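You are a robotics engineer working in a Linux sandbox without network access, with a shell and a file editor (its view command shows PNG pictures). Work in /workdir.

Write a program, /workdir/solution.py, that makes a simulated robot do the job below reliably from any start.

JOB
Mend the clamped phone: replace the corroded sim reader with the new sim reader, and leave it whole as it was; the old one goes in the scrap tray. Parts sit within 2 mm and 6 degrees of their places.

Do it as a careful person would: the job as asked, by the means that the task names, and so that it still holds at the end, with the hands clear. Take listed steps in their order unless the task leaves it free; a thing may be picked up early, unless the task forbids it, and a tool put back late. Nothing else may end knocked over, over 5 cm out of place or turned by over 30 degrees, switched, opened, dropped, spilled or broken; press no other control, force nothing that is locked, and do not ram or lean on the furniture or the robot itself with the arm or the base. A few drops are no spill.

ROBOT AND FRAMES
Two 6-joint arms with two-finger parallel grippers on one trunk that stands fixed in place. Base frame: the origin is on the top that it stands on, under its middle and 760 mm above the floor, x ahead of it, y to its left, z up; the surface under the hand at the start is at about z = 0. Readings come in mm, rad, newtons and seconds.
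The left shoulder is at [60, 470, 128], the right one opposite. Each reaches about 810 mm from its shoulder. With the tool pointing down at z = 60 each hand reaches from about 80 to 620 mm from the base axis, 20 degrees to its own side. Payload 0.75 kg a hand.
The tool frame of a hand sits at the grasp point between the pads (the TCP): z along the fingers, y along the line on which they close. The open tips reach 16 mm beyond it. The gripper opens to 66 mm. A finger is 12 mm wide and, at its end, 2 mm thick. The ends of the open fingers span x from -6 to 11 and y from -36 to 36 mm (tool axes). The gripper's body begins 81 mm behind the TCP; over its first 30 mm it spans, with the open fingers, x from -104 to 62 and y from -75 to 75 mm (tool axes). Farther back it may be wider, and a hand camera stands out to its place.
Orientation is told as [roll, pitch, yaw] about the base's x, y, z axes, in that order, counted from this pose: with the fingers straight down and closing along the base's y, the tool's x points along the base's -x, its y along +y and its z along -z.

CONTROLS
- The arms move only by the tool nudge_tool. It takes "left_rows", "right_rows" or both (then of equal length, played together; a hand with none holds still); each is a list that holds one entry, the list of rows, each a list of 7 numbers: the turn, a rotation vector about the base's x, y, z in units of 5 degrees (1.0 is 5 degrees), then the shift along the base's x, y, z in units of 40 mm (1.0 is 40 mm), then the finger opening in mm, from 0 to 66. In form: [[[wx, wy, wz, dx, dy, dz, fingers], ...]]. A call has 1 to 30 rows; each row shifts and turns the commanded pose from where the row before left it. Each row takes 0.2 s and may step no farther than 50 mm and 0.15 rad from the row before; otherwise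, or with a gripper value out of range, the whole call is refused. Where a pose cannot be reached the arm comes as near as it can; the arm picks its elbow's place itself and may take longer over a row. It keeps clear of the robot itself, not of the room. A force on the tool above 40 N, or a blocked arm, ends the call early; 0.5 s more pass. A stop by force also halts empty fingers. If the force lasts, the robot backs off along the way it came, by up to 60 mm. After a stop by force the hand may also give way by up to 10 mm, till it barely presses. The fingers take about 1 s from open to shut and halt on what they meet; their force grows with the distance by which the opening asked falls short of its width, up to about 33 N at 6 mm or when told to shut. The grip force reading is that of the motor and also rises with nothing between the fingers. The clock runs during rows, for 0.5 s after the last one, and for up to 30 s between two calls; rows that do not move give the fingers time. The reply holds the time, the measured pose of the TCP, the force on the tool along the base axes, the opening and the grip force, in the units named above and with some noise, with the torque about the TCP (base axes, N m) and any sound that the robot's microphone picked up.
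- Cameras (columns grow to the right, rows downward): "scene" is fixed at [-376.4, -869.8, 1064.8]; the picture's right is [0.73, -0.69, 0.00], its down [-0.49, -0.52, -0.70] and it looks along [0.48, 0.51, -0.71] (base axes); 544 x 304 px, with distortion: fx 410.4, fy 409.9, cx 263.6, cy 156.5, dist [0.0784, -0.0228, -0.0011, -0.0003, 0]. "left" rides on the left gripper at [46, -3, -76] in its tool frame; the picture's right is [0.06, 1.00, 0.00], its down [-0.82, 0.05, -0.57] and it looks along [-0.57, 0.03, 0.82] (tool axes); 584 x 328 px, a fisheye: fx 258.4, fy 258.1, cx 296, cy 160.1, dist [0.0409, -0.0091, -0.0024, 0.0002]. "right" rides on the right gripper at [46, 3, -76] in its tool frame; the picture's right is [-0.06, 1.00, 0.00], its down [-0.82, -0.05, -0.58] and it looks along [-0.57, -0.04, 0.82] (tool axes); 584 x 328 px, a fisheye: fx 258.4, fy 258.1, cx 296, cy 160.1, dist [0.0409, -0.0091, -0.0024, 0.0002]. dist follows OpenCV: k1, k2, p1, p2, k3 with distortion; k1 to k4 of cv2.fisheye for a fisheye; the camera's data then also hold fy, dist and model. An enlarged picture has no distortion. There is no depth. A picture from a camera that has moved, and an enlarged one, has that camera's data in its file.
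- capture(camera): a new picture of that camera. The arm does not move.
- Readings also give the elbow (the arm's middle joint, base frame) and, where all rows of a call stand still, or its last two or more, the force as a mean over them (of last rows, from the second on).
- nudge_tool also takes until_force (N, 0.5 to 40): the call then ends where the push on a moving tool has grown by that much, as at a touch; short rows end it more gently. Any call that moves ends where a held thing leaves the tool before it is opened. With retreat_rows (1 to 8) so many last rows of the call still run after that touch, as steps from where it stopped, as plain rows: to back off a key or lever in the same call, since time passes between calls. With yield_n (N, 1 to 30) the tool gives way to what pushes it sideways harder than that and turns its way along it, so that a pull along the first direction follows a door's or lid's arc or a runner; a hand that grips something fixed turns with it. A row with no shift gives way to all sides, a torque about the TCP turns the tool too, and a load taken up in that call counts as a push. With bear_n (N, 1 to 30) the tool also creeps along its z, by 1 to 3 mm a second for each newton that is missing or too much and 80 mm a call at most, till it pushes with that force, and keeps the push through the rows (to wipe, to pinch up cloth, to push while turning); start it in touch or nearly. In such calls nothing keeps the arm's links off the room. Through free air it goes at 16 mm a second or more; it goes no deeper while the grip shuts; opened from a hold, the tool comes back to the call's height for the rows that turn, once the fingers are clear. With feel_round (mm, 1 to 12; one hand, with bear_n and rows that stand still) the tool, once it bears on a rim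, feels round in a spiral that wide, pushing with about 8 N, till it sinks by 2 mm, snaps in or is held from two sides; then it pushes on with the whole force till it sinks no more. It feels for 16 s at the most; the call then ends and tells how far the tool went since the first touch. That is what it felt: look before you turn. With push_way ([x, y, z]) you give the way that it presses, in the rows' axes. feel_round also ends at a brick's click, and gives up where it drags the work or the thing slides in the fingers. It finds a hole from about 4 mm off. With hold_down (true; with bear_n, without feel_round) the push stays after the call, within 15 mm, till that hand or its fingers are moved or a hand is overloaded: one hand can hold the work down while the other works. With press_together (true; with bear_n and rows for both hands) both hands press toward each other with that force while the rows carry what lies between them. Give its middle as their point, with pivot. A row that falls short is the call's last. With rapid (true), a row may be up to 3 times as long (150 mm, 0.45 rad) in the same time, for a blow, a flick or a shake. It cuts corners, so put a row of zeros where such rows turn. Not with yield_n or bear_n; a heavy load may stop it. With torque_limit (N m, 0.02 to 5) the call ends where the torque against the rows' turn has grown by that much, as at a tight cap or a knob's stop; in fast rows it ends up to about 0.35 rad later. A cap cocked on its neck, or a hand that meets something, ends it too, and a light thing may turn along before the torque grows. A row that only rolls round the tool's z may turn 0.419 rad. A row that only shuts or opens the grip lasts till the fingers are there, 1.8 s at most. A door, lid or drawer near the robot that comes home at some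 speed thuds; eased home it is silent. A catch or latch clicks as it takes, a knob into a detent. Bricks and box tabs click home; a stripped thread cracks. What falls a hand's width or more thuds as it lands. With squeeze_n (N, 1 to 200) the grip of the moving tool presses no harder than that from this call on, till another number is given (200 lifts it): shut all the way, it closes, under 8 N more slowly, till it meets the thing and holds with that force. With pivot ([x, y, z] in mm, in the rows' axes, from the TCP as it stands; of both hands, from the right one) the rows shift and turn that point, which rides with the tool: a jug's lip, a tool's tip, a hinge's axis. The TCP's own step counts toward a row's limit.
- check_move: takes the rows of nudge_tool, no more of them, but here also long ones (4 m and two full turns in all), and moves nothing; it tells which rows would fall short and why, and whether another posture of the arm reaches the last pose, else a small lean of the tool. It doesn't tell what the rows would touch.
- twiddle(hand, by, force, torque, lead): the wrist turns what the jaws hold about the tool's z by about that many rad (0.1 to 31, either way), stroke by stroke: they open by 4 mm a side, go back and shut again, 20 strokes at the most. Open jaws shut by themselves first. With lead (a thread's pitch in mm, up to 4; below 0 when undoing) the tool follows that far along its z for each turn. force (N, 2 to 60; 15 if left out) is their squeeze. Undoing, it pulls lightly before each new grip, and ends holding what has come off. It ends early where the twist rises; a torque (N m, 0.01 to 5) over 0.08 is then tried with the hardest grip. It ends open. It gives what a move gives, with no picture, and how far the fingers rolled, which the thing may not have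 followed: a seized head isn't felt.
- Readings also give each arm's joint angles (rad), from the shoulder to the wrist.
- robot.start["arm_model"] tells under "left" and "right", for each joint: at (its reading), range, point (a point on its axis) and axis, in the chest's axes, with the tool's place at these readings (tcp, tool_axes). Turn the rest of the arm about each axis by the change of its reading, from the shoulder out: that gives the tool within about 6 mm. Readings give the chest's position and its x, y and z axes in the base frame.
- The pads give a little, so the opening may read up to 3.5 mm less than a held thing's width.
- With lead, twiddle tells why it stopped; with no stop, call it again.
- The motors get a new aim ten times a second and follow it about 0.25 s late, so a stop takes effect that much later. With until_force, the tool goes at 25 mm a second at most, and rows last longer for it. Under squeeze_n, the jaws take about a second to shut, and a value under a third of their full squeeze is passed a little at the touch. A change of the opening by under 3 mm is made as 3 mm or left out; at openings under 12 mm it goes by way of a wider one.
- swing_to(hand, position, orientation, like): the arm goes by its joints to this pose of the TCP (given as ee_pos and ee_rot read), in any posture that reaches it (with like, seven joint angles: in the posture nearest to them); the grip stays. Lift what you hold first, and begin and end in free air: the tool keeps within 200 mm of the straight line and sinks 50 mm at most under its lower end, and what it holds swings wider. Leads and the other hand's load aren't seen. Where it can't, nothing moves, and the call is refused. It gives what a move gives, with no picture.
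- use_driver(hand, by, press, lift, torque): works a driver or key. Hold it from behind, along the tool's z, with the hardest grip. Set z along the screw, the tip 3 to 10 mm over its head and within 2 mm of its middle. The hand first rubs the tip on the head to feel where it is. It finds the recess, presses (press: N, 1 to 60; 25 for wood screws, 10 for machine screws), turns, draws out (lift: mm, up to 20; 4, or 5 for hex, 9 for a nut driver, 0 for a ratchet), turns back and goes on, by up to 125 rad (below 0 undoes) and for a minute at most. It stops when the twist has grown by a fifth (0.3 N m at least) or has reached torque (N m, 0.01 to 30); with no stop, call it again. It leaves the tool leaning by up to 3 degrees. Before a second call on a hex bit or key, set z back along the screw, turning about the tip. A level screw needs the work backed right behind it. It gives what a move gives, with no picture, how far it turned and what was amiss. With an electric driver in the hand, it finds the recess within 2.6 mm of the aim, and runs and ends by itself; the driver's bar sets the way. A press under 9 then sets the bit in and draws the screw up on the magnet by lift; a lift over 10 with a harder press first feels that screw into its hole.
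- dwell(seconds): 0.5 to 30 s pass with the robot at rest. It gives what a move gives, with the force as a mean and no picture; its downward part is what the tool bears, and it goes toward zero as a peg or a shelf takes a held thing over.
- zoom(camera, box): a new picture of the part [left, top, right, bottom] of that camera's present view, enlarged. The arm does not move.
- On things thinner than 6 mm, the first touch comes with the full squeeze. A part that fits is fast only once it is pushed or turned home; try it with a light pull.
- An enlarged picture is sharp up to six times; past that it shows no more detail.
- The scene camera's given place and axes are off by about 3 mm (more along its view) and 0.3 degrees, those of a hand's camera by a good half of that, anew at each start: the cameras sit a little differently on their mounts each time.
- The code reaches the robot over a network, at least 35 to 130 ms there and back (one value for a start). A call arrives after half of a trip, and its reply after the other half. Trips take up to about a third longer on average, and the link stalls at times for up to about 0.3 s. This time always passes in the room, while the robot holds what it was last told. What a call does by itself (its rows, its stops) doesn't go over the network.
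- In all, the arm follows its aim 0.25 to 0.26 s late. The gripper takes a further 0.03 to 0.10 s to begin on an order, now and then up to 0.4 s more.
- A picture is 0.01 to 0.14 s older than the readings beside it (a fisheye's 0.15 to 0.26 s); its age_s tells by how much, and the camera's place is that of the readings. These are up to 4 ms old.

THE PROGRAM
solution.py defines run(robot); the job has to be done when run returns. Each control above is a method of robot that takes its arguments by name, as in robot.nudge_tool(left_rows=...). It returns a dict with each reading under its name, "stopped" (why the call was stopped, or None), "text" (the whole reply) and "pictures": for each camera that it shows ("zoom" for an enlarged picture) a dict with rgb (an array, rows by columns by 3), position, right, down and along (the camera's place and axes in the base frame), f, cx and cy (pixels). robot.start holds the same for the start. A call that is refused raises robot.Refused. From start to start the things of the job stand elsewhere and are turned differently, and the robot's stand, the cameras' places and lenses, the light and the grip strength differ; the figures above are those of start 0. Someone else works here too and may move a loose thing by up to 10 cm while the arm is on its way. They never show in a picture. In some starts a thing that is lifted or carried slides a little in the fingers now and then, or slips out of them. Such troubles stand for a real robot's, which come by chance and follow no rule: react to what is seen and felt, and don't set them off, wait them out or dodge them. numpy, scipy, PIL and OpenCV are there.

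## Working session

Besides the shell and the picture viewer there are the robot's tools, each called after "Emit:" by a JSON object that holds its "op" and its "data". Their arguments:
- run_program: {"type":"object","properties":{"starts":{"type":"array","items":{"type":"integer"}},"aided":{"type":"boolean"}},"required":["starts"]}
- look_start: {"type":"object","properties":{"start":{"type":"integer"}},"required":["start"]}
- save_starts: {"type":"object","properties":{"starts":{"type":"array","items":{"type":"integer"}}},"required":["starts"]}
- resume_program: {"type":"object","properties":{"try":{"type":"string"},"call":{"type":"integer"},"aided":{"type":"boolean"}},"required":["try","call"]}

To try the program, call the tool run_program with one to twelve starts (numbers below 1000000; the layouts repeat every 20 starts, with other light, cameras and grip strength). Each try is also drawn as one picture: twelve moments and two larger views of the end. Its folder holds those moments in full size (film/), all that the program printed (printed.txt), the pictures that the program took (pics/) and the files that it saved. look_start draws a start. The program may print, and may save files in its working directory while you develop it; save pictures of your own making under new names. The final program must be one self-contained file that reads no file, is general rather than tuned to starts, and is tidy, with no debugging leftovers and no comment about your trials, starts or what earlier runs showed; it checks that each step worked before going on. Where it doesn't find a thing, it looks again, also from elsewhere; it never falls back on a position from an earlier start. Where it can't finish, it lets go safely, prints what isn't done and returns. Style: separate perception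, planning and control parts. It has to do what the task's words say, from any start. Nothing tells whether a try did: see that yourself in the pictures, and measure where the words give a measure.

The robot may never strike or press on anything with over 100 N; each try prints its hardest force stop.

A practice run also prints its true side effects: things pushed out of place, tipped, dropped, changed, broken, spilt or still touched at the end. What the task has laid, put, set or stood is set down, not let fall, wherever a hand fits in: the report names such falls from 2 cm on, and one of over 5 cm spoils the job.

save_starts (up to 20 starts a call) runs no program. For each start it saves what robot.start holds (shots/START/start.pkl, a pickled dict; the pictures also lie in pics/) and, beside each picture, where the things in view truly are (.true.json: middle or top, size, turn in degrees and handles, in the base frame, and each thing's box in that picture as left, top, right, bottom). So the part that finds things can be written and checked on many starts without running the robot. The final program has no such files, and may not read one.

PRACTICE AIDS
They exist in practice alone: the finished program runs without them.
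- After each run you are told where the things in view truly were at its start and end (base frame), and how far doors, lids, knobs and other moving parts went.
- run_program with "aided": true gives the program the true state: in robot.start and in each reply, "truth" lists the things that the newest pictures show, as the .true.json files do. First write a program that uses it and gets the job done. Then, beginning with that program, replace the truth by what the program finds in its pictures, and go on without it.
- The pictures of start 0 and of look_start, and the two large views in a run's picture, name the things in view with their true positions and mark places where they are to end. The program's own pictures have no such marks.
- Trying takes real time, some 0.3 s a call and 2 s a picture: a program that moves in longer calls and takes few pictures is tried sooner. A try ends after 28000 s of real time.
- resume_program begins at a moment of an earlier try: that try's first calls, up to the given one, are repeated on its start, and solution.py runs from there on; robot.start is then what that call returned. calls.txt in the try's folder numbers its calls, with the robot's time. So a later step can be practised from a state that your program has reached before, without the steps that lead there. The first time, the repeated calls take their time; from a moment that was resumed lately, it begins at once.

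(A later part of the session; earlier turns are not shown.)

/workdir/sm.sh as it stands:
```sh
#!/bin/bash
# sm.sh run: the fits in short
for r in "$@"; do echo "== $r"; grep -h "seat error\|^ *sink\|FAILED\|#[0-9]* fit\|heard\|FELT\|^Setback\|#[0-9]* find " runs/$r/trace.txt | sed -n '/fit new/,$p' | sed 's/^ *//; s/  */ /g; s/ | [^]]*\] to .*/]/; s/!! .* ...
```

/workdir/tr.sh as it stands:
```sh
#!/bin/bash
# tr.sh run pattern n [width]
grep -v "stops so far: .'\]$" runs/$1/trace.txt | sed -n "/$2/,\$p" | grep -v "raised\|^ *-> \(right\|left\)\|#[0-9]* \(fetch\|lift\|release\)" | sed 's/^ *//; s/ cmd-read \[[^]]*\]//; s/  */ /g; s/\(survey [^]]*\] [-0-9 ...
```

```bash
cd /workdir && cat src/80_job* src/90_run*
```

```text
# ======================================================================================================
# Control: the job
# ======================================================================================================

ATTEMPTS = 8


class Repair:
    """Each step of the job starts from whatever state the things are in, so it can be repeated after a setback."""

    def __init__(self, robot):
        self.left, self.right = Hand(robot, "left"), Hand(robot, "right")
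        self.hands = self.right, self.left
        reader = dict(size=(20, 16, 4.6), seat=(BAY, 0, 25.05), grip_at=(0, 0, 2.5), lead_in=1.8, guided=1.0,
                      free_play=2.3, clicks=True, either_way=True)
        self.old_reader = Part("old SIM reader", edges=None, **reader)
        self.new_reader = Part("new SIM reader", edges=new_reader_edges, pattern=new_reader_pattern(), **reader)
        self.battery = Part("battery", (54, 36, 5.8), battery_edges, seat=(BAY, 0, 29.9), grip_at=(0, 0, 2.2),
                            lead_in=6.0, guided=2.4, free_play=1.8, clicks=False)
        self.cover = Part("cover", (112, 47.6, 13.9), cover_edges, seat=(0, 0, 24.1), grip_at=(6, 0, 5.0),
                          lead_in=12.0, guided=6.0, free_play=3.0, clicks=True, colour=is_red)
        self.phone = Phone([self.old_reader, self.battery, self.cover], self.new_reader)
        self.tray = Thing("scrap tray", (80, 60, 16), tray_edges, colour=is_yellow)
        self.sight = Sight(self.phone, self.hands)
        self.holding_down = False

    # ----- moving -----

    def move(self, hand, goal, within=6.0, height_within=None, tries=6):
        """Goes to a pose, by way of a height that clears everything."""
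        arm = hand.arm
        clear = CLEAR_HEIGHT + (hand.held.grip_at[2, 3] if hand.held else 4)
        miss = gap(goal, arm.tip)
        if np.hypot(*miss[:2]) > 12 or np.linalg.norm(miss[3:]) > 0.25:
            if arm.tip[2, 3] < clear - 2:
                arm.go_to(raised(arm.tip, clear - arm.tip[2, 3]), within=5)
            if goal[2, 3] < clear:
                arm.go_to(raised(goal, clear - goal[2, 3]), within=8)
        there = arm.go_to(goal, within, height_within, tries)
        if hand.has_lost_part:
            raise Setback(f"the {hand.held.name} slipped out")
        return there

    def rest(self, hand):
        self.move(hand, resting_pose(hand, self.phone), within=20)

    def make_way_for(self, hand):
        self.let_go_of_clamp()
        self.rest(self.left if hand is self.right else self.right)

    def holder_of(self, part):
        return next((hand for hand in self.hands if hand.held is part), None)

    # ----- looking -----

    def find(self, thing, hands=None, spread=ROUGH):
        """Seeks a thing round its last pose from one viewpoint after another, with the nearer hand first."""
        self.empty_hands()
        around = thing.pose
        for hand in hands or sorted(self.hands, key=lambda hand: hand.own_end * (around[1, 3] - 60)):
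            self.make_way_for(hand)
            for goal, place in search_views(hand, around):
                self.move(hand, goal, within=15)
                if self.sight.spot(hand, thing, place, spread):
                    return
        raise GiveUp(f"the {thing.name} was not found")

    def see(self, hand, thing, spreads=(KNOWN, ROUGH)):
        """Measures a thing anew from where the hand is, and gives the picture."""
        for spread in spreads:
            view = self.sight.check(hand, thing, spread)
            if view:
                return view
        thing.lost = True
        raise Setback(f"the {thing.name} is not where it was")

    def find_fingers(self, hand):
        """Lets a hand's camera seek the finger tips against one background after another."""
        self.make_way_for(hand)
        for goal, _ in search_views(hand, self.phone.pose):
            self.move(hand, goal, within=15)
            if hand.eye.find_fingers():
                return
        raise GiveUp(f"the {hand.arm.side} finger tips were not seen")

    def survey_bench(self):
        """Finds the phone and calibrates both arms and their cameras by it."""
        self.phone.pose = flat_pose(320, -20, 0, -np.pi / 2)
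        for hand in self.hands:
            hand.arm.go_to(resting_pose(hand, self.phone), within=20)
        for hand in reversed(self.hands):
            self.find_fingers(hand)
            self.find(self.phone, [hand], UNCALIBRATED)
            for distance, swing in ((180, 0.9), (190, -0.4), (150, 0.2)):
                self.move(hand, viewpoint(hand, self.phone.pose[:3, 3] + 25 * UP, distance, swing), within=10)
                if not self.sight.check(hand, self.phone, UNCALIBRATED):
                    self.find(self.phone, [hand], UNCALIBRATED)
        self.sight.survey.expect_jolts()
        self.tray.pose = self.phone.pose @ shift(195, -10, 10)
        self.new_reader.pose = self.phone.pose @ shift(-150, 0, 10)
        self.find(self.tray)

    # ----- holding the clamp down -----

    def hold_clamp_down(self):
        if self.holding_down:
            return
        arm = self.left.arm
        self.make_way_for(self.left)
        arm.set_fingers(HOLDER_OPENING)
        self.move(self.left, holder_pose(self.phone, 32), within=3)
        self.see(self.left, self.phone)
        arm.go_to(holder_pose(self.phone, 16), within=1.8, height_within=3)
        arm.go_to(holder_pose(self.phone, 3), within=1.5, height_within=2)
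        self.holding_down = True
        arm.bear(18, hold_down=True)
        if abs(gap(arm.tip, holder_pose(self.phone, 0))[2]) > 6:
            raise Setback("the left hand does not stand on the clamp")

    def let_go_of_clamp(self):
        if self.holding_down:
            self.holding_down = False
            self.left.arm.bear(1)
            self.left.arm.go_to(holder_pose(self.phone, 40), within=6)

    # ----- taking and setting down -----

    def grip(self, hand, part, goal):
        """Shuts the fingers on a part, the lower the more often they have failed to get it. If they catch its
        surroundings instead, they try again a little higher."""
        arm, opening, lower = hand.arm, hand.arm.opening, min(0.5 * part.failed_grips, 1.5)
        part.disturbed, part.failed_grips = True, part.failed_grips + 1
        arm.go_to(raised(goal, part.size[2] - part.grip_at[2, 3] + 4), within=2, height_within=2)
        for higher in np.arange(-lower, 1.1, 0.5):
            arm.go_to(raised(goal, higher), within=1.3, height_within=0.45, tries=10)
            hand.hold = inv(shift(z=arm.tip[2, 3] - goal[2, 3]) @ goal) @ part.pose
            arm.set_fingers(0)
            too_wide = arm.width - (part.size[1] - 1.1)
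            if abs(too_wide) < 1.6:
                return
            if too_wide < 0:
                break
            arm.set_fingers(opening)
        raise Setback(f"the fingers missed the {part.name}")

    def take_out(self, part):
        """Pulls a part off the phone with the right hand, while the left one holds the clamp down."""
        hand, arm = self.right, self.right.arm
        if self.phone.lost:
            self.find(self.phone)
        self.hold_clamp_down()
        arm.set_fingers(part.size[1] + 12)
        self.move(hand, raised(hand_pose(self.phone.pose @ part.seat @ part.grip_at), 26), within=3)
        view = self.see(hand, self.phone)
        seat = self.phone.pose @ part.seat
        if not part.disturbed:
            part.pose, part.lost = seat, False
            if not part.colour:
                part.learn_looks(view, inv(hand.eye.camera_of(view)) @ seat)
        elif not self.sight.measure(hand, view, part, [seat, part.pose], ASKEW):
            part.lost = True
            self.phone.note_removal(part)
            raise Setback(f"the {part.name} is not where it was")
        self.grip(hand, part, hand_pose(upright(part.pose) @ part.grip_at))
        start = arm.tip[2, 3]
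        for _ in range(16):
            arm.pull(4)
            if arm.width < part.size[1] - 4:
                raise Setback(f"the fingers slipped off the {part.name}")
            if arm.tip[2, 3] > start + part.lead_in + 3:
                break
        else:
            raise Setback(f"the {part.name} does not come off")
        self.phone.note_removal(part)
        self.lift(hand, part)
        self.move(hand, displaced(arm.tip, self.phone, (45, 0, 0)))
        return hand

    def lift(self, hand, part):
        hand.held, part.pose, arm = part, None, hand.arm
        self.move(hand, raised(arm.tip, CLEAR_HEIGHT + part.grip_at[2, 3] - arm.tip[2, 3]), within=4)
        self.sight.picture(hand, [])
        part.failed_grips = 0

    def pick_up(self, part, destination):
        """Takes a part, if possible with a hand that can bring it to a destination. Gives that hand."""
        if part.lost and part not in self.phone.stack:
            self.find(part)
        if part in self.phone.stack or may_stick(part, part.pose, self.phone):
            return self.take_out(part)
        if part.either_way and abs(wrapped(yaw_of(part.pose) - yaw_of(destination))) > np.pi / 2:
            part.pose = part.pose @ flat_pose(0, 0, 0, np.pi)
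        hand, turn = choose_grip(part, self.hands, (destination, self.free_spot(part, self.hands), part.pose))
        self.make_way_for(hand)
        hand.arm.set_fingers(part.size[1] + 12)
        self.move(hand, raised(hand_pose(upright(part.pose) @ part.grip_at, turn), 26), within=3)
        self.see(hand, part, (ROUGH,))
        self.grip(hand, part, hand_pose(upright(part.pose) @ part.grip_at, turn))
        self.lift(hand, part)
        return hand

    def fetch(self, part, destination):
        """Gives the hand that holds a part ready for a destination, after a change of grip on the bench if need be."""
        for _ in range(3):
            hand = self.holder_of(part) or self.pick_up(part, destination)
            if can_bring(hand, destination):
                return hand
            self.set_down(hand, self.free_spot(part, self.hands))
        raise Setback(f"the {part.name} can't be gripped well")

    def release(self, hand):
        part, arm = hand.held, hand.arm
        part.pose, hand.held = hand.held_pose, None
        arm.set_fingers(part.size[1] + 9)
        arm.go_to(raised(arm.tip, 26), within=4)

    def set_down(self, hand, place):
        part = hand.held
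        if (inv(self.phone.pose) @ place)[0, 3] < 5:
            self.make_way_for(hand)
        self.move(hand, raised(place @ inv(hand.hold), 28))
        self.sight.picture(hand, [])
        self.move(hand, raised(place @ inv(hand.hold), 6), within=3)
        hand.arm.sink(hand.held_pose[2, 3] - place[2, 3] + 1.0)
        self.release(hand)
        if not self.sight.check(hand, part, ROUGH):
            self.find(part)

    def empty_hands(self):
        for hand in self.hands:
            if hand.held:
                self.set_down(hand, self.free_spot(hand.held, [hand]))

    def free_spot(self, part, hands):
        others = [thing for thing in (*self.phone.parts, self.tray)
                  if thing is not part and thing.pose is not None and thing not in self.phone.stack]
        for place in spots_aside(self.phone, part):
            if (all(clearance(part, place, other) > 25 for other in others)
                    and all(hand.arm.reaches(raised(hand_pose(place, home_turn(hand)), 45)) for hand in hands)):
                return place
        raise GiveUp(f"there is no room to lay the {part.name} aside")

    # ----- fitting -----

    def look_before_covering(self):
        """The held cover hides the phone, so the empty hand measures it from where it will fit the cover."""
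        hand, cover = self.right, self.cover
        if cover.lost:
            self.find(cover)
        if cover.pose is None or clearance(cover, cover.pose, self.phone) < 0:
            self.lay_aside(cover)
        self.make_way_for(hand)
        self.move(hand, raised(hand_pose(self.phone.pose @ cover.seat @ cover.grip_at, home_turn(hand)), 30), within=3)
        self.see(hand, self.phone)

    def lower_into_seat(self, hand):
        """Lowers the held part, and lifts it again where it strays sideways before the seat guides it."""
        part, arm = hand.held, hand.arm

        def goal():
            return self.phone.pose @ part.seat @ inv(hand.hold)

        if part is self.cover:
            self.move(hand, displaced(goal() @ shift(45), self.phone, (0, -62, 26)))
            if not self.sight.confirms(hand, self.phone):
                self.phone.lost = True
                raise Setback("the phone is not where it was")
        else:
            self.move(hand, raised(goal(), 21), within=3)
            self.see(hand, self.phone)
        for _ in range(5):
            self.move(hand, arm.poised_over(goal(), part.lead_in + 4), within=2)
            if part is self.cover:
                self.sight.picture(hand, [])
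            else:
                self.see(hand, self.phone)
            if not can_bring(hand, self.phone.pose @ part.seat):
                raise Setback(f"the {part.name} has slid in the fingers")
            self.move(hand, arm.poised_over(goal(), part.lead_in + 2), within=0.5, height_within=1.2, tries=12)
            arm.sink(gap(arm.tip, goal())[2] - part.guided)
            if np.hypot(*gap(arm.tip, goal())[:2]) < 0.9:
                break
        arm.sink(gap(arm.tip, goal())[2] + 1.0)
        if gap(arm.tip, goal())[2] > part.free_play:
            arm.feel_round(3)

    def press(self, hand, force):
        """Presses down and eases off again."""
        hand.arm.bear(force)
        hand.arm.bear(2)

    def press_home(self, hand, part):
        """Presses a part that lies in its seat with the shut finger tips, till it is heard or felt to be home."""
        arm = hand.arm
        turn = np.pi * (abs(wrapped(yaw_of(arm.tip) - yaw_of(self.phone.pose))) < np.pi / 2)
        top = hand_pose(self.phone.pose @ part.seat @ shift(z=part.size[2]), turn)
        arm.set_fingers(0)
        for force in (22, 28, 30):
            arm.go_to(raised(top, 5), within=1.2, height_within=1.5)
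            self.press(hand, force)
            proud = arm.tip[2, 3] - top[2, 3]
            snapped = arm.sounds.rfind("snap") > arm.sounds.rfind("pop")
            if snapped or not part.clicks and proud < 1.0:
                break
        arm.go_to(raised(top, 24), within=4)
        arm.set_fingers(part.size[1] + 12)
        if not snapped and proud > 1.0:
            raise Setback(f"the {part.name} does not go home")

    def check_seat(self, hand, part):
        view = self.see(hand, self.phone)
        part.lost = not self.sight.measure(hand, view, part, [self.phone.pose @ part.seat, part.pose], ASKEW)
        if part.lost or not lies_in_seat(part, self.phone):
            raise Setback(f"the {part.name} is not in its seat")

    # ----- the steps -----

    def lay_aside(self, part):
        place = self.free_spot(part, [self.right])
        self.set_down(self.fetch(part, place), place)

    def scrap(self, part):
        if part in self.phone.stack:
            self.take_out(part)
        for thing in (self.tray, part):
            if thing.lost:
                self.find(thing)
        if self.holder_of(part) or not lies_in_tray(part, self.tray):
            hand = self.fetch(part, place_in_tray(self.tray, self.phone))
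            self.make_way_for(hand)
            self.move(hand, raised(place_in_tray(self.tray, self.phone) @ inv(hand.hold), 29), within=5)
            self.see(hand, self.tray, (ROUGH,))
            self.set_down(hand, place_in_tray(self.tray, self.phone))
        if not lies_in_tray(part, self.tray):
            raise Setback(f"the {part.name} is not in the tray")

    def fit(self, part):
        if self.phone.lost:
            self.find(self.phone)
        if part is self.cover:
            self.look_before_covering()
        hand = self.fetch(part, self.phone.pose @ part.seat)
        hand.arm.sounds = ""
        self.lower_into_seat(hand)
        self.press(hand, 16)
        self.release(hand)
        self.check_seat(hand, part)
        self.press_home(hand, part)
        self.check_seat(hand, part)
        self.phone.stack.append(part)
        part.disturbed = False

    def recover(self):
        """After a setback, notes a lost part, and takes empty fingers off what they touch."""
        for hand in self.hands:
            arm = hand.arm
            if hand is self.left:
                self.let_go_of_clamp()
            if hand.held:
                arm.send()
            if hand.has_lost_part:
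                hand.held.pose, hand.held.lost, hand.held = upright(hand.held_pose), True, None
            if hand.held and may_stick(hand.held, hand.held_pose, self.phone):
                self.release(hand)
            if not hand.held and arm.opening == 0 and arm.width > 2:
                arm.set_fingers(min(arm.width + 9, OPEN))
            if arm.tip[2, 3] < CLEAR_HEIGHT:
                arm.go_to(raised(arm.tip, CLEAR_HEIGHT + 6 - arm.tip[2, 3]))
            if not hand.held and arm.opening == 0:
                arm.set_fingers(OPEN)

    def attempt(self, step, *parts):
        for count in range(ATTEMPTS):
            try:
                if count:
                    self.recover()
                return step(*parts)
            except Setback as setback:
                print(f"Setback: {setback}.")
        raise GiveUp("it went wrong too often")

    def clear_hands(self):
        self.empty_hands()
        self.let_go_of_clamp()
        for hand in self.hands:
            self.rest(hand)

    def leave_safely(self):
        """Sets down what the hands hold and takes them clear, as far as that still works."""
        try:
            self.attempt(self.recover)
            self.attempt(self.clear_hands)
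        except GiveUp as reason:
            print(f"The hands are not clear, as {reason}.")

    def run(self):
        steps = [("find the phone", self.survey_bench),
                 ("take the cover off", self.lay_aside, self.cover),
                 ("take the battery out", self.lay_aside, self.battery),
                 ("put the old SIM reader in the scrap tray", self.scrap, self.old_reader),
                 ("fit the new SIM reader", self.fit, self.new_reader),
                 ("put the battery back", self.fit, self.battery),
                 ("close the cover", self.fit, self.cover)]
        steps.append(("take the hands clear", self.clear_hands))
        try:
            while steps:
                self.attempt(*steps[0][1:])
                steps.pop(0)
            print("The phone is mended.")
        except GiveUp as reason:
            print(f"Giving up, as {reason}. Not done: {', '.join(step[0] for step in steps)}.")
            self.leave_safely()


def run(robot):
    Repair(robot).run()
```

```bash
cd /workdir && cat dbg.py main.py; ./sm.sh 037_start29 037_start30 037_start31 037_start32 037_start33 037_start34 037_start35 037_start36; ls runs | tail -15
```

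```text
np.set_printoptions(precision=2, suppress=True, linewidth=200)
import pickle as _pk, traceback as _tb
_D = dict(depth=0, spy=None, k=0)
def trace(*a):
    if _D.get('mute'): return
    print('  ' * _D['depth'] + ' '.join(str(round(float(v), 2)) if isinstance(v, (float, np.floating)) else str(v) for v in a), flush=True)
class Spy:
    """replay=(run, n): the first n calls are answered from that run's log"""
    def __init__(s, robot, replay=None):
        s.r = robot; s.Refused = robot.Refused; s.n = 0; s.log = []; _D['spy'] = s; s.old = []; s.start = robot.start
        if replay:
            import glob
            d = '/workdir/runs/' + replay[0]; s.old = _pk.load(open(d + '/log.pkl', 'rb'))[:replay[1]]
            s.start = _pk.load(open('/workdir/shots/%s/start.pkl' % replay[0].split('start')[1], 'rb'))
            s.pics = [p for p in sorted(glob.glob(d + '/pics/*.png'), key=lambda p: int(p.split('/')[-1].split('_')[0])) if '/000_' not in p]
            _D['mute'] = True
    def __getattr__(s, name):
        def f(**k):
            if s.n < len(s.old):
                import json
                nm, k0, r = s.old[s.n]; assert nm == name, (s.n, nm, name); r = dict(r)
                if name in ('zoom', 'capture'):
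                    p = s.pics.pop(0); d = json.load(open(p[:-3] + 'json')); d['rgb'] = cv2.imread(p)[:, :, ::-1].copy(); r['pictures'] = {'zoom' if name == 'zoom' else k['camera']: d}
                if name == 'nudge_tool':
                    a, b = ([np.sum(v[0], 0)[:6] for q, v in kk.items() if q.endswith('rows')][0] for kk in (k, k0))
                    _D['drift'] = max(_D.get('drift', 0), np.abs(a - b).max() * 40)
                if s.n == len(s.old) - 1: _D['mute'] = False; trace('replayed; drift', _D.get('drift'))
            else: r = getattr(s.r, name)(**k)
            s.n += 1
            s.log.append((name, k, {a: b for a, b in r.items() if a != 'pictures'}))
            extra = [l for l in r['text'].split('\n') if not l.startswith(('left_', 'right_', 'chest', 'clock', 'left joints', 'right joints', 'stops so far'))]
            if name not in ('zoom', 'capture', 'dwell') and (extra or r['stopped']): trace('!! [%d t=%.0f]' % (s.n, r.get('clock', 0)), extra)
            return r
        return f
    def save(s): _pk.dump(s.log, open('log.pkl', 'wb'))
def _fmt(v):
    if isinstance(v, Hand): return v.arm.side
    if isinstance(v, Thing): return v.name
    if isinstance(v, np.ndarray) and v.shape == (4, 4): return '<%.1f %.1f %.1f yaw %.1f tilt %.1f>' % (*v[:3, 3], np.degrees(yaw_of(v)), np.degrees(min(tilt_of(v), np.pi - tilt_of(v))))
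    if isinstance(v, View): return 'view'
    if isinstance(v, (tuple, list)): return '(' + ','.join(_fmt(a) for a in v) + ')'
    if isinstance(v, (float, np.floating)): return '%.2f' % v
    if isinstance(v, np.ndarray) and v.shape == (6,): return _st(v)
    return str(v)
def _st(s): return '[%.2f %.2f %.2f | %.1f %.1f %.1f]' % (*s[:3], *np.degrees(s[3:]))
def _wrap(cls, name):
    f = getattr(cls, name)
    def g(self, *a, **k):
        trace('#%d' % _D['spy'].n, name, *map(_fmt, a)); _D['depth'] += 1
        try:
            r = f(self, *a, **k)
            if r is not None: trace('->', _fmt(r))
            return r
        except (Setback, GiveUp) as e: trace('** raised', repr(e)); raise
        finally: _D['depth'] -= 1
    setattr(cls, name, g)
for _n, _f in list(vars(Repair).items()):
    if callable(_f) and not _n.startswith('__') and _n not in ('move', 'make_way_for', 'see', 'holder_of', 'attempt', 'place_in_tray', 'free_spot', 'rest', 'let_go_of_clamp', 'empty_hands', 'check_seat', 'hold_clamp_down', 'press'): _wrap(Repair, _n)
def _patch(cls, name):
    def deco(g):
        f = getattr(cls, name); setattr(cls, name, lambda self, *a, **k: g(f, self, *a, **k))
    return deco
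@_patch(Thing, 'match')
def _(f, self, view, guess, spread, **k):
    m = f(self, view, guess, spread, **k); _D['k'] += 1; T = m.pose if m else guess
    if _D.get('mute'): return m
    im = view.rgb[:, :, ::-1].astype(np.uint8).copy(); cv2.drawContours(im, cv2.findContours(view.blind, cv2.RETR_LIST, cv2.CHAIN_APPROX_SIMPLE)[0], -1, (255, 255, 0), 1)
    e = self.edges(inv(T)[:3, 3], True); fo, n, ok, iv = find_edges(view, T, e, 3); u = view.project(apply(T, e.points)); g = ok & (np.abs(((fo - u) * n).sum(1)) < 1.5)
    for p, a, b, c in zip(u, g, ok, iv):
        if c: cv2.circle(im, tuple(int(k * 16) for k in p), 20, (0, 255, 0) if a else (0, 255, 255) if b else (255, 0, 255), -1, cv2.LINE_AA, 4)
    cv2.imwrite('m%03d.jpg' % _D['k'], im, [1, 88])
    if not m or m.share < .8: _pk.dump((view.rgb.astype(np.uint8), {a: b for a, b in vars(view).items() if a != 'rgb'}, guess, spread, self.name), open('m%03d.pkl' % _D['k'], 'wb'))
    trace('m%03d' % _D['k'], self.name, *((m.agreeing, m.share, _st(to_step(inv(guess) @ m.pose))) if m else ('NO MATCH',)))
    return m
_lis = lies_in_seat
def lies_in_seat(part, phone):
    trace('seat error', part.name, _st(to_step(inv(phone.pose @ part.seat) @ part.pose))); return _lis(part, phone)
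@_patch(Arm, 'sink')
def _(f, self, depth):
    t = self.tip; _D['quiet'] = True
    try: f(self, depth)
    finally: _D['quiet'] = False
    trace('sink', depth, 'went', _st(gap(self.tip, t)), 'to', self.tip[:3, 3], 'F', self.read('contact_force'))
@_patch(Survey, 'add')
def _(f, self, eye, view, match):
    f(self, eye, view, match)
    trace('     survey', self.state[:2], np.degrees(self.state[2]), np.degrees(eye.arm.offsets), _fmt(eye.camera_of(view) @ match.pose))
@_patch(Eye, 'find_fingers')
def _(f, self):
    r = f(self); trace('fingers', self.arm.side, r, to_step(inv(self.read_mount) @ self.mount)[:3]); return r
@_patch(Sight, 'picture')
def _(f, self, hand, points):
    v = f(self, hand, points)
    if hand.held: h = inv(hand.hold); trace('     tip in part', h[:3, 3], np.degrees(rotvec(h[:3, :3] @ POINTING_DOWN.T @ (np.eye(3) if h[0, 0] < 0 else np.diag([-1, -1, 1.])))))
    return v
@_patch(Arm, 'go_to')
def _(f, self, goal, within=6.0, height_within=None, tries=6):
    n = _D['spy'].n; _D['quiet'] = True
    try: r = f(self, goal, within, height_within, tries)
    finally: _D['quiet'] = False
    if not r or within < 1.6: trace('go', self.side, 'ok' if r else 'FAILED', _D['spy'].n - n, 'steps', _fmt(goal), _st(gap(self.tip, goal)), self.read('contact_force'))
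    return r
@_patch(Arm, 'step_to')
def _(f, self, goal, **k):
    q = _D.get('quiet'); _D['quiet'] = True
    try: r = f(self, goal, **k)
    finally: _D['quiet'] = q
    if not q: trace('step', self.tip[:3, 3], _st(gap(self.tip, goal)), self.read('contact_force'))
    return r
@_patch(Arm, 'send')
def _(f, self, *a, **k):
    r = f(self, *a, **k)
    if not _D.get('quiet'): trace('send', self.side, self.tip[:3, 3], 'F', self.read('contact_force'), 'w', self.width, 'cmd-read', (self.command - self.read_tip)[:3, 3], 'L', self.reading['left_contact_force'][2], self.reading.get('left_still pressing with', ''), k.get('bear_n', ''))
    return r

@_patch(Arm, 'feel_round')
def _(f, self, width):
    t = self.tip; f(self, width); trace('FELT', _st(gap(self.tip, t)), self.reading['stopped'])
def run(robot):
    import io,contextlib
    robot=Spy(robot); out=io.StringIO()
    with contextlib.redirect_stdout(out):
        try: Repair(robot).run()
        except Exception: _tb.print_exc(file=out)
    robot.save(); open('trace.txt','w').write(out.getvalue())
    print('\n'.join(l.strip()[:110] for l in out.getvalue().split('\n') if l.startswith(('Setback:','The phone','Giving')) or 'Error' in l)[-700:])
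== 037_start29

#124 fit new  #124 find new  sink 6.67 [0.69 -0.71 -5.52] sink 3.99 [0.22 -0.45 -3.46] sink 2.53 [0.40 0.69 -0.40] <snap> E[0.02 -0.06 0.54 | 0.1 -1.0 0.1] E[0.09 -0.04 0.68 | 0.0 -1.1 0.1] 
#199 fit battery sink 6.38 [0.33 -0.34 -5.27] sink 4.51 [0.44 0.43 -0.38] FELT [0.37 0.65 -4.43 | -0.9 0.4 0.0] None E[-0.53 0.29 -0.04 | 0.9 -0.0 0.0] E[-0.65 0.19 -0.30 | 0.7 -0.3 -0.0] 
#239 fit cover sink 7.49 [0.45 -0.62 -4.57] sink 9.92 [0.12 0.17 -7.77] <snap> E[-0.17 -0.04 -0.42 | 0.1 -0.1 -0.0] E[-0.32 0.07 -0.65 | -0.0 -0.2 -0.0] 
== 037_start30

#125 fit new  #125 find new  sink 2.83 [-0.24 -0.13 -1.90] sink 2.93 [0.10 -0.33 -0.00] E[-0.02 0.16 1.68 | 0.4 0.8 -0.1] <snap> E[-0.06 -0.07 0.72 | 0.2 1.1 -0.2] 
#168 fit battery sink 5.23 [-0.05 -0.17 -3.82] sink 4.81 [0.27 0.74 -3.21] E[-0.31 0.07 0.51 | 0.1 -0.2 0.1] go right FAILED 6 steps <299.6 4.3 40.6 yaw -89.5 tilt 0.1> [-0.89 -0.45 -3 go right FAILED 6 steps <299.6 4.3 40.6 yaw -89.5 tilt 0.1> [-0.71 -0.63 -3 Setback: the battery does not go home. 
#222 fit battery sink 5.52 [0.88 0.54 -3.64] sink 6.29 [0.35 0.04 -3.80] sink 5.89 [0.60 0.69 -1.31] FELT [-0.53 -1.05 -5.08 | -0.6 0.8 0.1] None E[-0.33 0.37 0.56 | -0.5 0.5 -0.0] go right FAILED 6 steps <300.7 6.7 40.7 yaw 90.6 tilt 0.0> [-0.06 -0.45 -4. go right FAILED 6 steps <300.7 6.7 40.7 yaw 90.6 tilt 0.0> [-1.43 -0.76 -3. Setback: the battery does not go home. 
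#292 fit battery sink 5.46 [0.43 0.39 -3.79] sink 5.07 [0.16 0.16 -0.07] FELT [-0.58 -1.20 -4.63 | 0.2 0.4 -0.2] it sank and bears again, or is held E[0.48 -0.22 0.26 | 1.1 0.3 0.0] E[0.51 -0.31 -0.19 | 0.2 0.2 0.0] 
#343 fit cover sink 8.53 [0.47 1.12 -5.70] sink 6.94 [0.20 0.39 -5.72] sink 8.22 [0.68 0.09 -5.82] E[-0.51 0.35 0.86 | -0.4 -0.4 -0.1] <snap> E[-0.29 0.04 -0.03 | -0.2 -0.6 -0.1] 
== 037_start31

#133 fit new  #133 find new  sink 2.27 [0.33 -0.43 -0.41] sink 3.86 [0.43 -0.51 -1.97] <snap> E[0.17 0.09 0.37 | -0.1 1.1 -0.1] E[0.24 0.13 0.15 | 0.3 1.0 0.1] 
#176 fit battery sink 5.83 [0.88 -0.85 -4.02] sink 4.87 [0.75 0.38 -3.31] sink 5.89 [0.13 -0.54 -4.66] sink 4.63 [0.39 0.89 0.00] FELT [-0.33 0.60 -5.43 | -1.6 0.7 0.5] None E[-0.05 0.46 5.61 | -11.3 -0.1 -0.1] Setback: the battery is not in its seat. 
#217 fit battery sink 9.11 [0.06 -0.44 -7.85] sink 5.96 [0.59 -0.01 -4.94] sink 4.42 [0.47 0.32 -0.99] FELT [-0.57 0.90 -4.40 | -0.5 1.7 -0.0] None E[0.26 0.45 5.02 | -10.5 -0.0 -0.1] Setback: the battery is not in its seat. 
#264 fit battery sink 5.77 [0.56 -0.14 -4.17] sink 6.71 [0.24 0.09 -5.53] sink 4.57 [0.37 0.54 -2.33] E[-0.43 0.23 0.31 | 0.2 -0.0 0.0] E[-0.39 0.23 0.40 | 0.3 -0.2 -0.0] 
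#320 fit cover sink 7.49 [0.76 -0.13 -3.77] sink 7.85 [-0.20 -0.11 -8.08] sink 6.77 [0.18 -0.11 -4.76] <snap> E[-0.29 -0.01 -0.49 | 0.2 -0.2 -0.1] E[-0.13 -0.08 -0.09 | 0.1 -0.5 -0.1] 
== 037_start32

#125 fit new  #125 find new  sink 4.36 [0.05 0.57 -3.22] sink 2.78 [0.31 0.30 -2.69] sink 2.09 [0.10 0.19 -0.10] <snap> E[-0.21 0.13 -0.05 | 0.2 -0.6 -0.0] E[-0.22 0.14 -0.07 | 0.3 -0.5 -0.1] 
#198 fit battery sink 5.84 [-0.16 -0.55 -4.69] sink 4.56 [0.61 1.23 -1.85] E[-0.79 0.47 -0.38 | 0.3 -0.1 -0.1] E[-0.92 0.47 -0.67 | 0.7 -0.1 -0.0] 
#244 fit cover sink 7.49 [0.75 1.05 -4.49] sink 7.21 [0.33 0.45 -4.32] sink 9.22 [0.54 0.55 -5.55] sink 6.9 [-0.10 -0.63 -4.30] sink 9.6 [-0.37 1.62 -11.20] E[3.06 0.07 0.75 | 0.5 0.2 -0.0] Setback: the cover is not in its seat. 
#293 fit cover sink 4.38 [0.35 -0.08 -3.37] sink 7.79 [0.10 -0.27 -6.09] sink 8.71 [-0.04 0.68 -7.16] <snap> E[-0.15 -0.10 -0.66 | 0.5 0.1 -0.0] E[-0.50 0.02 -0.96 | 0.3 0.0 -0.0] 
== 037_start33

#123 fit new  #123 find new  sink 2.44 [0.00 -0.14 -0.41] sink 4.03 [0.08 -0.02 -1.88] <snap> E[-0.02 0.07 0.48 | 0.4 1.2 -0.1] E[0.04 0.11 0.40 | 0.7 1.1 -0.0] 
#165 fit battery sink 4.53 [1.16 0.25 -3.48] sink 6.36 [0.46 0.21 -5.26] sink 5.41 [0.45 0.58 -3.15] sink 5.21 [0.21 0.14 -3.94] sink 4.67 [0.26 0.35 -0.68] FELT [-0.27 0.03 -4.13 | -1.3 0.5 0.6] it sank and bears again, or is held  E[-0.41 0.37 -0.02 | 0.3 -0.1 0.0] E[-0.61 0.40 -0.39 | 0.7 -0.1 0.0] 
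#226 fit cover sink 8.26 [-0.06 -0.31 -9.48] sink 5.78 [0.03 0.31 -3.40] E[-0.40 0.05 0.79 | 0.6 -0.1 -0.2] <snap> E[-0.27 -0.05 -0.52 | 0.4 -0.2 -0.2] 
== 037_start34

#128 fit new  #128 find new  sink 4.76 [0.13 -0.53 -2.58] sink 3.4 [0.48 0.20 -3.33] sink 2.08 [0.24 0.26 0.01] <snap> E[-0.10 -0.02 0.22 | 0.4 -0.7 -0.2] E[0.01 -0.02 0.48 | 0.1 -0.9 -0.1] 
#198 fit battery sink 6.3 [0.37 0.54 -4.71] go right FAILED 12 steps <346.1 -43.8 40.2 yaw -88.8 tilt 0.7> [-0.68 -0.21 sink 5.08 [0.27 -0.04 -3.82] sink 4.65 [0.91 1.03 -1.51] FELT [0.16 0.40 -3.79 | -0.0 -0.5 -0.0] None E[0.14 0.37 0.03 | -0.1 -0.4 -0.0] E[-0.07 0.43 -0.52 | 0.4 -0.2 0.0] 
#252 fit cover sink 7.8 [-0.06 -0.46 -4.92] sink 9.89 [-0.13 1.03 -8.32] <snap> E[-0.45 -0.07 -0.64 | 0.3 -0.2 0.0] E[-0.64 0.01 -0.70 | -0.0 -0.1 0.0] 
== 037_start35

#131 fit new  #131 find new  sink 2.9 [0.50 -0.98 -0.40] sink 2.31 [-0.38 0.76 -1.25] sink 3.06 [0.21 -0.19 -0.49] <snap> E[-0.27 -0.06 1.03 | 0.1 1.5 -0.2] E[-0.14 0.00 0.73 | 0.2 1.3 -0.1] 
#191 fit battery sink 5.72 [-0.39 0.42 -4.50] sink 4.63 [0.45 0.15 -3.30] E[-0.69 -0.27 -0.16 | 0.4 -0.0 0.0] E[-0.64 -0.27 -0.29 | 0.6 -0.1 0.0] 
#230 fit cover sink 7.45 [0.75 0.36 -5.51] sink 8.93 [0.26 -0.03 -7.21] E[-0.59 0.18 0.61 | -0.3 -0.2 -0.2] <snap> E[-0.46 0.06 -0.75 | -0.3 -0.3 -0.1] 
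== 037_start36

#130 fit new  #130 find new  sink 1.92 [0.01 0.11 -0.20] sink 3.72 [0.73 -0.78 -1.50] E[-0.02 0.23 1.35 | 0.4 0.6 0.0] <snap> E[0.00 -0.06 0.45 | 0.2 1.1 0.1] 
#178 fit battery Setback: the battery is not where it was. 
#184 fit battery #184 find battery sink 5.02 [-0.23 -0.86 -3.59] sink 5.23 [0.70 0.73 -3.49] Setback: the right arm was stopped: the held thing left the tool; the comma 
#241 fit battery #241 find battery sink 5.57 [-0.15 -0.10 -4.55] sink 4.42 [0.00 0.07 -1.72] E[-0.02 0.38 -0.24 | -0.1 0.0 0.2] E[0.27 0.14 -0.28 | -0.0 0.1 0.2] 
#296 fit cover sink 8.3 [0.12 0.03 -8.71] sink 6.6 [0.13 0.26 -4.50] E[-0.23 0.25 0.66 | 0.1 -0.1 -0.2] <snap> E[-0.06 0.02 -0.44 | 0.1 -0.1 -0.1] 
031_start28
033_start1
034_start1
035_start1
036_start1
036_start24
036_start27
037_start29
037_start30
037_start31
037_start32
037_start33
037_start34
037_start35
037_start36
```

```bash
cd /workdir && ./tr.sh 037_start30 "#168 fit battery" 110 170
```

```text
#168 fit battery
#168 pick_up battery <299.7 4.9 30.0 yaw -89.2 tilt 0.1>
send right [ 292.35 -227.07 186.77] F [1.1 0.3 0.8] w 47.8 L 1.5 
m049 battery 86 1.0 [0.99 0.53 -0.09 | 0.4 -0.5 0.0]
#173 grip right battery <203.7 -0.3 2.0 yaw -89.7 tilt 0.0>
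go right ok 3 steps <203.7 -0.3 2.0 yaw -89.7 tilt 0.0> [-0.32 -0.36 -0.27 | 0.0 -0.0 -0.1] [-1.9 -8.3 0.7]
send right [203.24 -0.83 1.67] F [-2. -5.6 0.4] w 34.8 L -0.1 
m050 battery 71 0.96 [-0.70 0.08 0.35 | 0.3 0.2 -0.0]
tip in part [ 0.69 -0.06 1.59] [-0.8 -0.26 0.02]
#181 lower_into_seat right
m051 battery 73 0.99 [-0.06 0.07 -0.17 | -0.3 -0.3 -0.0]
tip in part [ 0.76 -0.14 1.75] [-0.48 0.04 0.05]
m052 phone 92 1.0 [0.88 0.35 -0.18 | -0.0 0.0 -0.2]
survey [299.78 11.21] -89.42 <299.8 11.2 -0.0 yaw -89.4 tilt 0.1>
m053 battery 73 1.0 [0.22 -0.06 0.24 | -0.1 0.0 0.0]
tip in part [ 0.54 -0.08 1.51] [-0.34 0.02 0.02]
m054 phone 68 0.85 [-0.15 -0.17 0.01 | 0.0 0.1 0.0]
survey [299.58 11.35] -89.4 <299.6 11.3 0.0 yaw -89.4 tilt 0.1>
go right ok 1 steps <299.7 3.7 39.4 yaw -89.4 tilt 0.8> [-0.30 -0.16 -0.39 | -0.1 0.0 0.0] [ -4.6 -10.1 -1. ]
sink 5.23 went [-0.05 -0.17 -3.82 | -0.6 0.2 0.0] to [299.3 3.38 35.21] F [ -6.5 -12. 2.2]
sink 4.81 went [0.27 0.74 -3.21 | -0.2 0.2 -0.0] to [299.57 4.11 32.01] F [ -7.1 -13.2 3.5]
send right [299.53 4.16 31.56] F [ 2.5 7.6 18.2] w 34.8 L 0.2 14.58
send right [299.65 4.22 31.52] F [ -6.5 -12.9 5.3] w 34.8 L -0.3 1.8
send right [299.92 3.41 27.4 ] F [-1. -2.8 2.5] w 44.8 L -0.3 
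m055 phone 105 0.99 [-0.15 -0.02 -0.26 | -0.0 -0.1 -0.1]
survey [299.51 11.42] -89.48 <299.5 11.4 -0.1 yaw -89.5 tilt 0.1>
m056 battery 86 1.0 [-0.31 0.07 0.51 | 0.1 -0.2 0.1]
m057 battery 86 1.0 [0.14 -0.06 0.26 | -0.1 -0.5 -0.0]
seat error battery [-0.31 0.07 0.51 | 0.1 -0.2 0.1]
#197 press_home right battery
send right [300.96 4.02 54.1 ] F [ 3.3 7.7 -3.8] w 0.0 L -0.9 
go right ok 2 steps <299.6 4.3 40.6 yaw -89.5 tilt 0.1> [-0.28 -0.33 -0.46 | -0.3 0.1 -0.1] [ -5.1 -10. 0.4]
send right [299.55 3.9 37.04] F [ 4.5 10.9 24. ] w 0.0 L 0.0 20.17
send right [299.84 3.98 36.94] F [ -5.2 -10.2 6.1] w 0.0 L 0.2 1.77
go right FAILED 6 steps <299.6 4.3 40.6 yaw -89.5 tilt 0.1> [-0.89 -0.45 -3.66 | -0.4 0.2 0.1] [-5.6 -9.1 8.2]
send right [298.87 3.69 37.3 ] F [ 2.9 6.3 31.6] w 0.0 L 0.3 25.63
send right [298.72 4.16 36.99] F [ -8.7 -16.8 8.2] w 0.0 L 0.7 1.78
go right FAILED 6 steps <299.6 4.3 40.6 yaw -89.5 tilt 0.1> [-0.71 -0.63 -3.66 | -0.3 0.3 0.2] [ -5.8 -10.4 7.2]
send right [298.79 3.41 37.2 ] F [ 1.6 6.1 33.3] w 0.0 L -0.4 27.45
send right [299.04 3.79 36.88] F [ -9.4 -16.2 7. ] w 0.0 L 0.3 1.78
send right [300.13 5.3 61.93] F [ 1.9 5.4 -3.8] w 48.1 L -0.6 
Setback: the battery does not go home.
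#222 recover
#222 fit battery
#222 pick_up battery <299.6 4.3 29.8 yaw -89.5 tilt 0.1>
#222 take_out battery
send left [288.87 256.05 192.71] F [ 1.6 -1.8 0.7] w 59.1 L 0.7 
m058 phone 113 0.88 [-1.15 -0.21 -0.31 | -0.1 0.3 -0.0]
survey [299.84 11.84] -89.58 <299.8 12.0 -0.1 yaw -89.6 tilt 0.3>
go left ok 2 steps <299.6 50.0 19.8 yaw 90.4 tilt 44.7> [0.48 -0.58 0.73 | -0.3 0.1 -0.0] [-4.4 3.2 2.8]
send left [302.69 51.89 18.71] F [ 2.3 -2.7 19.8] w 59.1 L 19.8 15.3 15.27
send right [ 289.63 -232.73 187.04] F [ 1.6 0.6 -0.2] w 48.1 L 20.3 15.3 
m059 phone 89 0.96 [-1.44 0.74 0.24 | 0.1 -0.2 0.1]
survey [300.53 13.32] -89.46 <300.5 13.4 0.1 yaw -89.5 tilt 0.1>
m060 battery 86 1.0 [-0.33 0.13 0.19 | 0.2 0.4 0.0]
m061 battery 86 1.0 [-1.95 1.11 -0.11 | 0.1 0.6 -0.1]
#237 grip right battery <300.8 6.6 32.4 yaw 90.6 tilt 0.0>
go right ok 1 steps <300.8 6.6 32.4 yaw 90.6 tilt 0.0> [0.21 -0.45 -0.02 | 0.2 -0.1 -0.2] [ -6.2 -11. 0.1]
send right [300.83 6.31 32.33] F [ -7.1 -13.8 0.2] w 34.8 L 20.0 15.3 
send right [301.28 6.13 35.98] F [-1.6 -2.7 -6.5] w 34.8 L 20.3 15.3 
send right [301.97 7.38 41.78] F [ 5.8 11.6 -3. ] w 34.8 L 20.1 15.3 
m062 battery 74 1.0 [-0.09 -0.05 0.04 | -0.0 -0.2 0.0]
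tip in part [0.08 0.05 2.15] [-0.14 -0.28 -0.01]
#246 lower_into_seat right
m063 battery 71 0.99 [0.09 -0.00 -0.27 | 0.0 -0.3 0.0]
tip in part [-0. 0.05 2.42] [-0.15 0.02 -0.01]
m064 phone 78 0.95 [0.07 0.23 -0.03 | 0.1 -0.0 -0.1]
survey [300.74 13.29] -89.53 <300.8 13.3 0.0 yaw -89.5 tilt 0.0>
m065 battery 72 1.0 [-0.12 -0.02 0.29 | -0.0 0.3 0.0]
tip in part [0.11 0.07 2.13] [-0.11 -0.3 -0.02]
m066 phone 75 0.94 [-0.08 -0.21 -0.17 | 0.1 -0.0 0.1]
survey [300.52 13.39] -89.41 <300.5 13.4 -0.1 yaw -89.4 tilt 0.1>
go right ok 2 steps <300.7 6.3 40.0 yaw 90.6 tilt 0.4> [-0.32 0.22 -0.10 | -0.2 0.0 0.1] [ -6.6 -12.8 0. ]
sink 5.52 went [0.88 0.54 -3.64 | -0.2 0.1 0.1] to [301.22 7.06 36.23] F [ -6.7 -12.8 1.2]
m067 battery 72 1.0 [-0.01 0.00 -0.01 | 0.0 0.1 -0.0]
tip in part [0.11 0.07 2.14] [-0.16 -0.43 -0.01]
m068 phone 77 0.93 [0.04 -0.06 0.09 | -0.0 0.0 -0.0]
survey [300.45 13.34] -89.46 <300.5 13.3 0.0 yaw -89.5 tilt 0.0>
go right ok 0 steps <300.6 6.2 40.0 yaw 90.5 tilt 0.3> [-0.03 0.31 0.68 | 0.3 -0.2 0.1] [ -5.5 -11.5 -0.4]
sink 6.29 went [0.35 0.04 -3.80 | -0.6 0.2 0.0] to [300.92 6.58 36.93] F [-3.2 -5.7 1.3]
sink 5.89 went [0.60 0.69 -1.31 | -0.1 -0.0 0.1] to [301.52 7.26 35.62] F [ -7.3 -13.5 4.7]
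!! [259 t=591] ['the right tool went since the first touch: [-0.2, -0.7, -4.8]']
send right [300.99 6.21 30.54] F [-11. -19.3 14.4] w 34.8 L 20.9 15.3 8
FELT [-0.53 -1.05 -5.08 | -0.6 0.8 0.1] None
send right [300.97 6.4 30.5 ] F [-2.5 -0.4 21.3] w 34.8 L 20.7 15.3 14.42
send right [301.1 7.16 30.33] F [-10.8 -19. 10.2] w 34.8 L 20.9 15.3 1.8
send right [301.92 8.13 26.54] F [ -6.7 -11.2 4.3] w 44.6 L 21.4 15.3 
m069 phone 90 0.94 [-0.36 0.17 -0.02 | -0.1 -0.0 0.0]
survey [300.67 13.75] -89.45 <300.7 13.7 -0.0 yaw -89.4 tilt 0.0>
m070 battery 86 1.0 [-0.33 0.37 0.56 | -0.5 0.5 -0.0]
m071 battery 86 1.0 [0.25 0.08 2.24 | 0.2 1.4 -0.3]
seat error battery [-0.33 0.37 0.56 | -0.5 0.5 -0.0]
#266 press_home right battery
send right [305.02 8.36 52.34] F [ 3.2 7.9 -4.6] w 0.0 L 22.1 15.3 
go right ok 2 steps <300.7 6.7 40.7 yaw 90.6 tilt 0.0> [0.80 -0.01 1.19 | 0.2 -0.1 0.1] [-5. -9.4 0.6]
send right [301.69 6.59 37.15] F [ 4.9 11.5 23.3] w 0.0 L 20.5 15.3 19.83
send right [301.7 6.45 36.71] F [-5.3 -9.9 5.1] w 0.0 L 21.3 15.3 1.74
go right FAILED 6 steps <300.7 6.7 40.7 yaw 90.6 tilt 0.0> [-0.06 -0.45 -4.01 | -0.3 0.1 -0.1] [ -8. -15.1 8.8]
send right [300.62 5.94 37.12] F [ 2.8 8.3 31.1] w 0.0 L 21.6 15.3 25.24
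send right [300.53 6.23 36.75] F [ -7.9 -17.2 8.9] w 0.0 L 21.3 15.3 1.75
go right FAILED 6 steps <300.7 6.7 40.7 yaw 90.6 tilt 0.0> [-1.43 -0.76 -3.92 | -0.5 0.3 0.0] [ -8.3 -14.2 8.2]
send right [299.29 5.92 36.91] F [ 2.6 6. 33.2] w 0.0 L 21.3 15.3 27.07
send right [299.33 6.13 36.81] F [-10. -18.2 8.8] w 0.0 L 21.1 15.3 1.75
send right [302.47 7.38 60.03] F [ 5.1 8.8 -2.1] w 47.5 L 23.1 15.3 
Setback: the battery does not go home.
#290 recover
send left [300.24 51.22 18.45] F [-1.6 3.7 7. ] w 59.1 L 7.0 1.0
#292 fit battery
#292 pick_up battery <300.7 6.7 29.9 yaw -89.4 tilt 0.0>
#292 take_out battery
```

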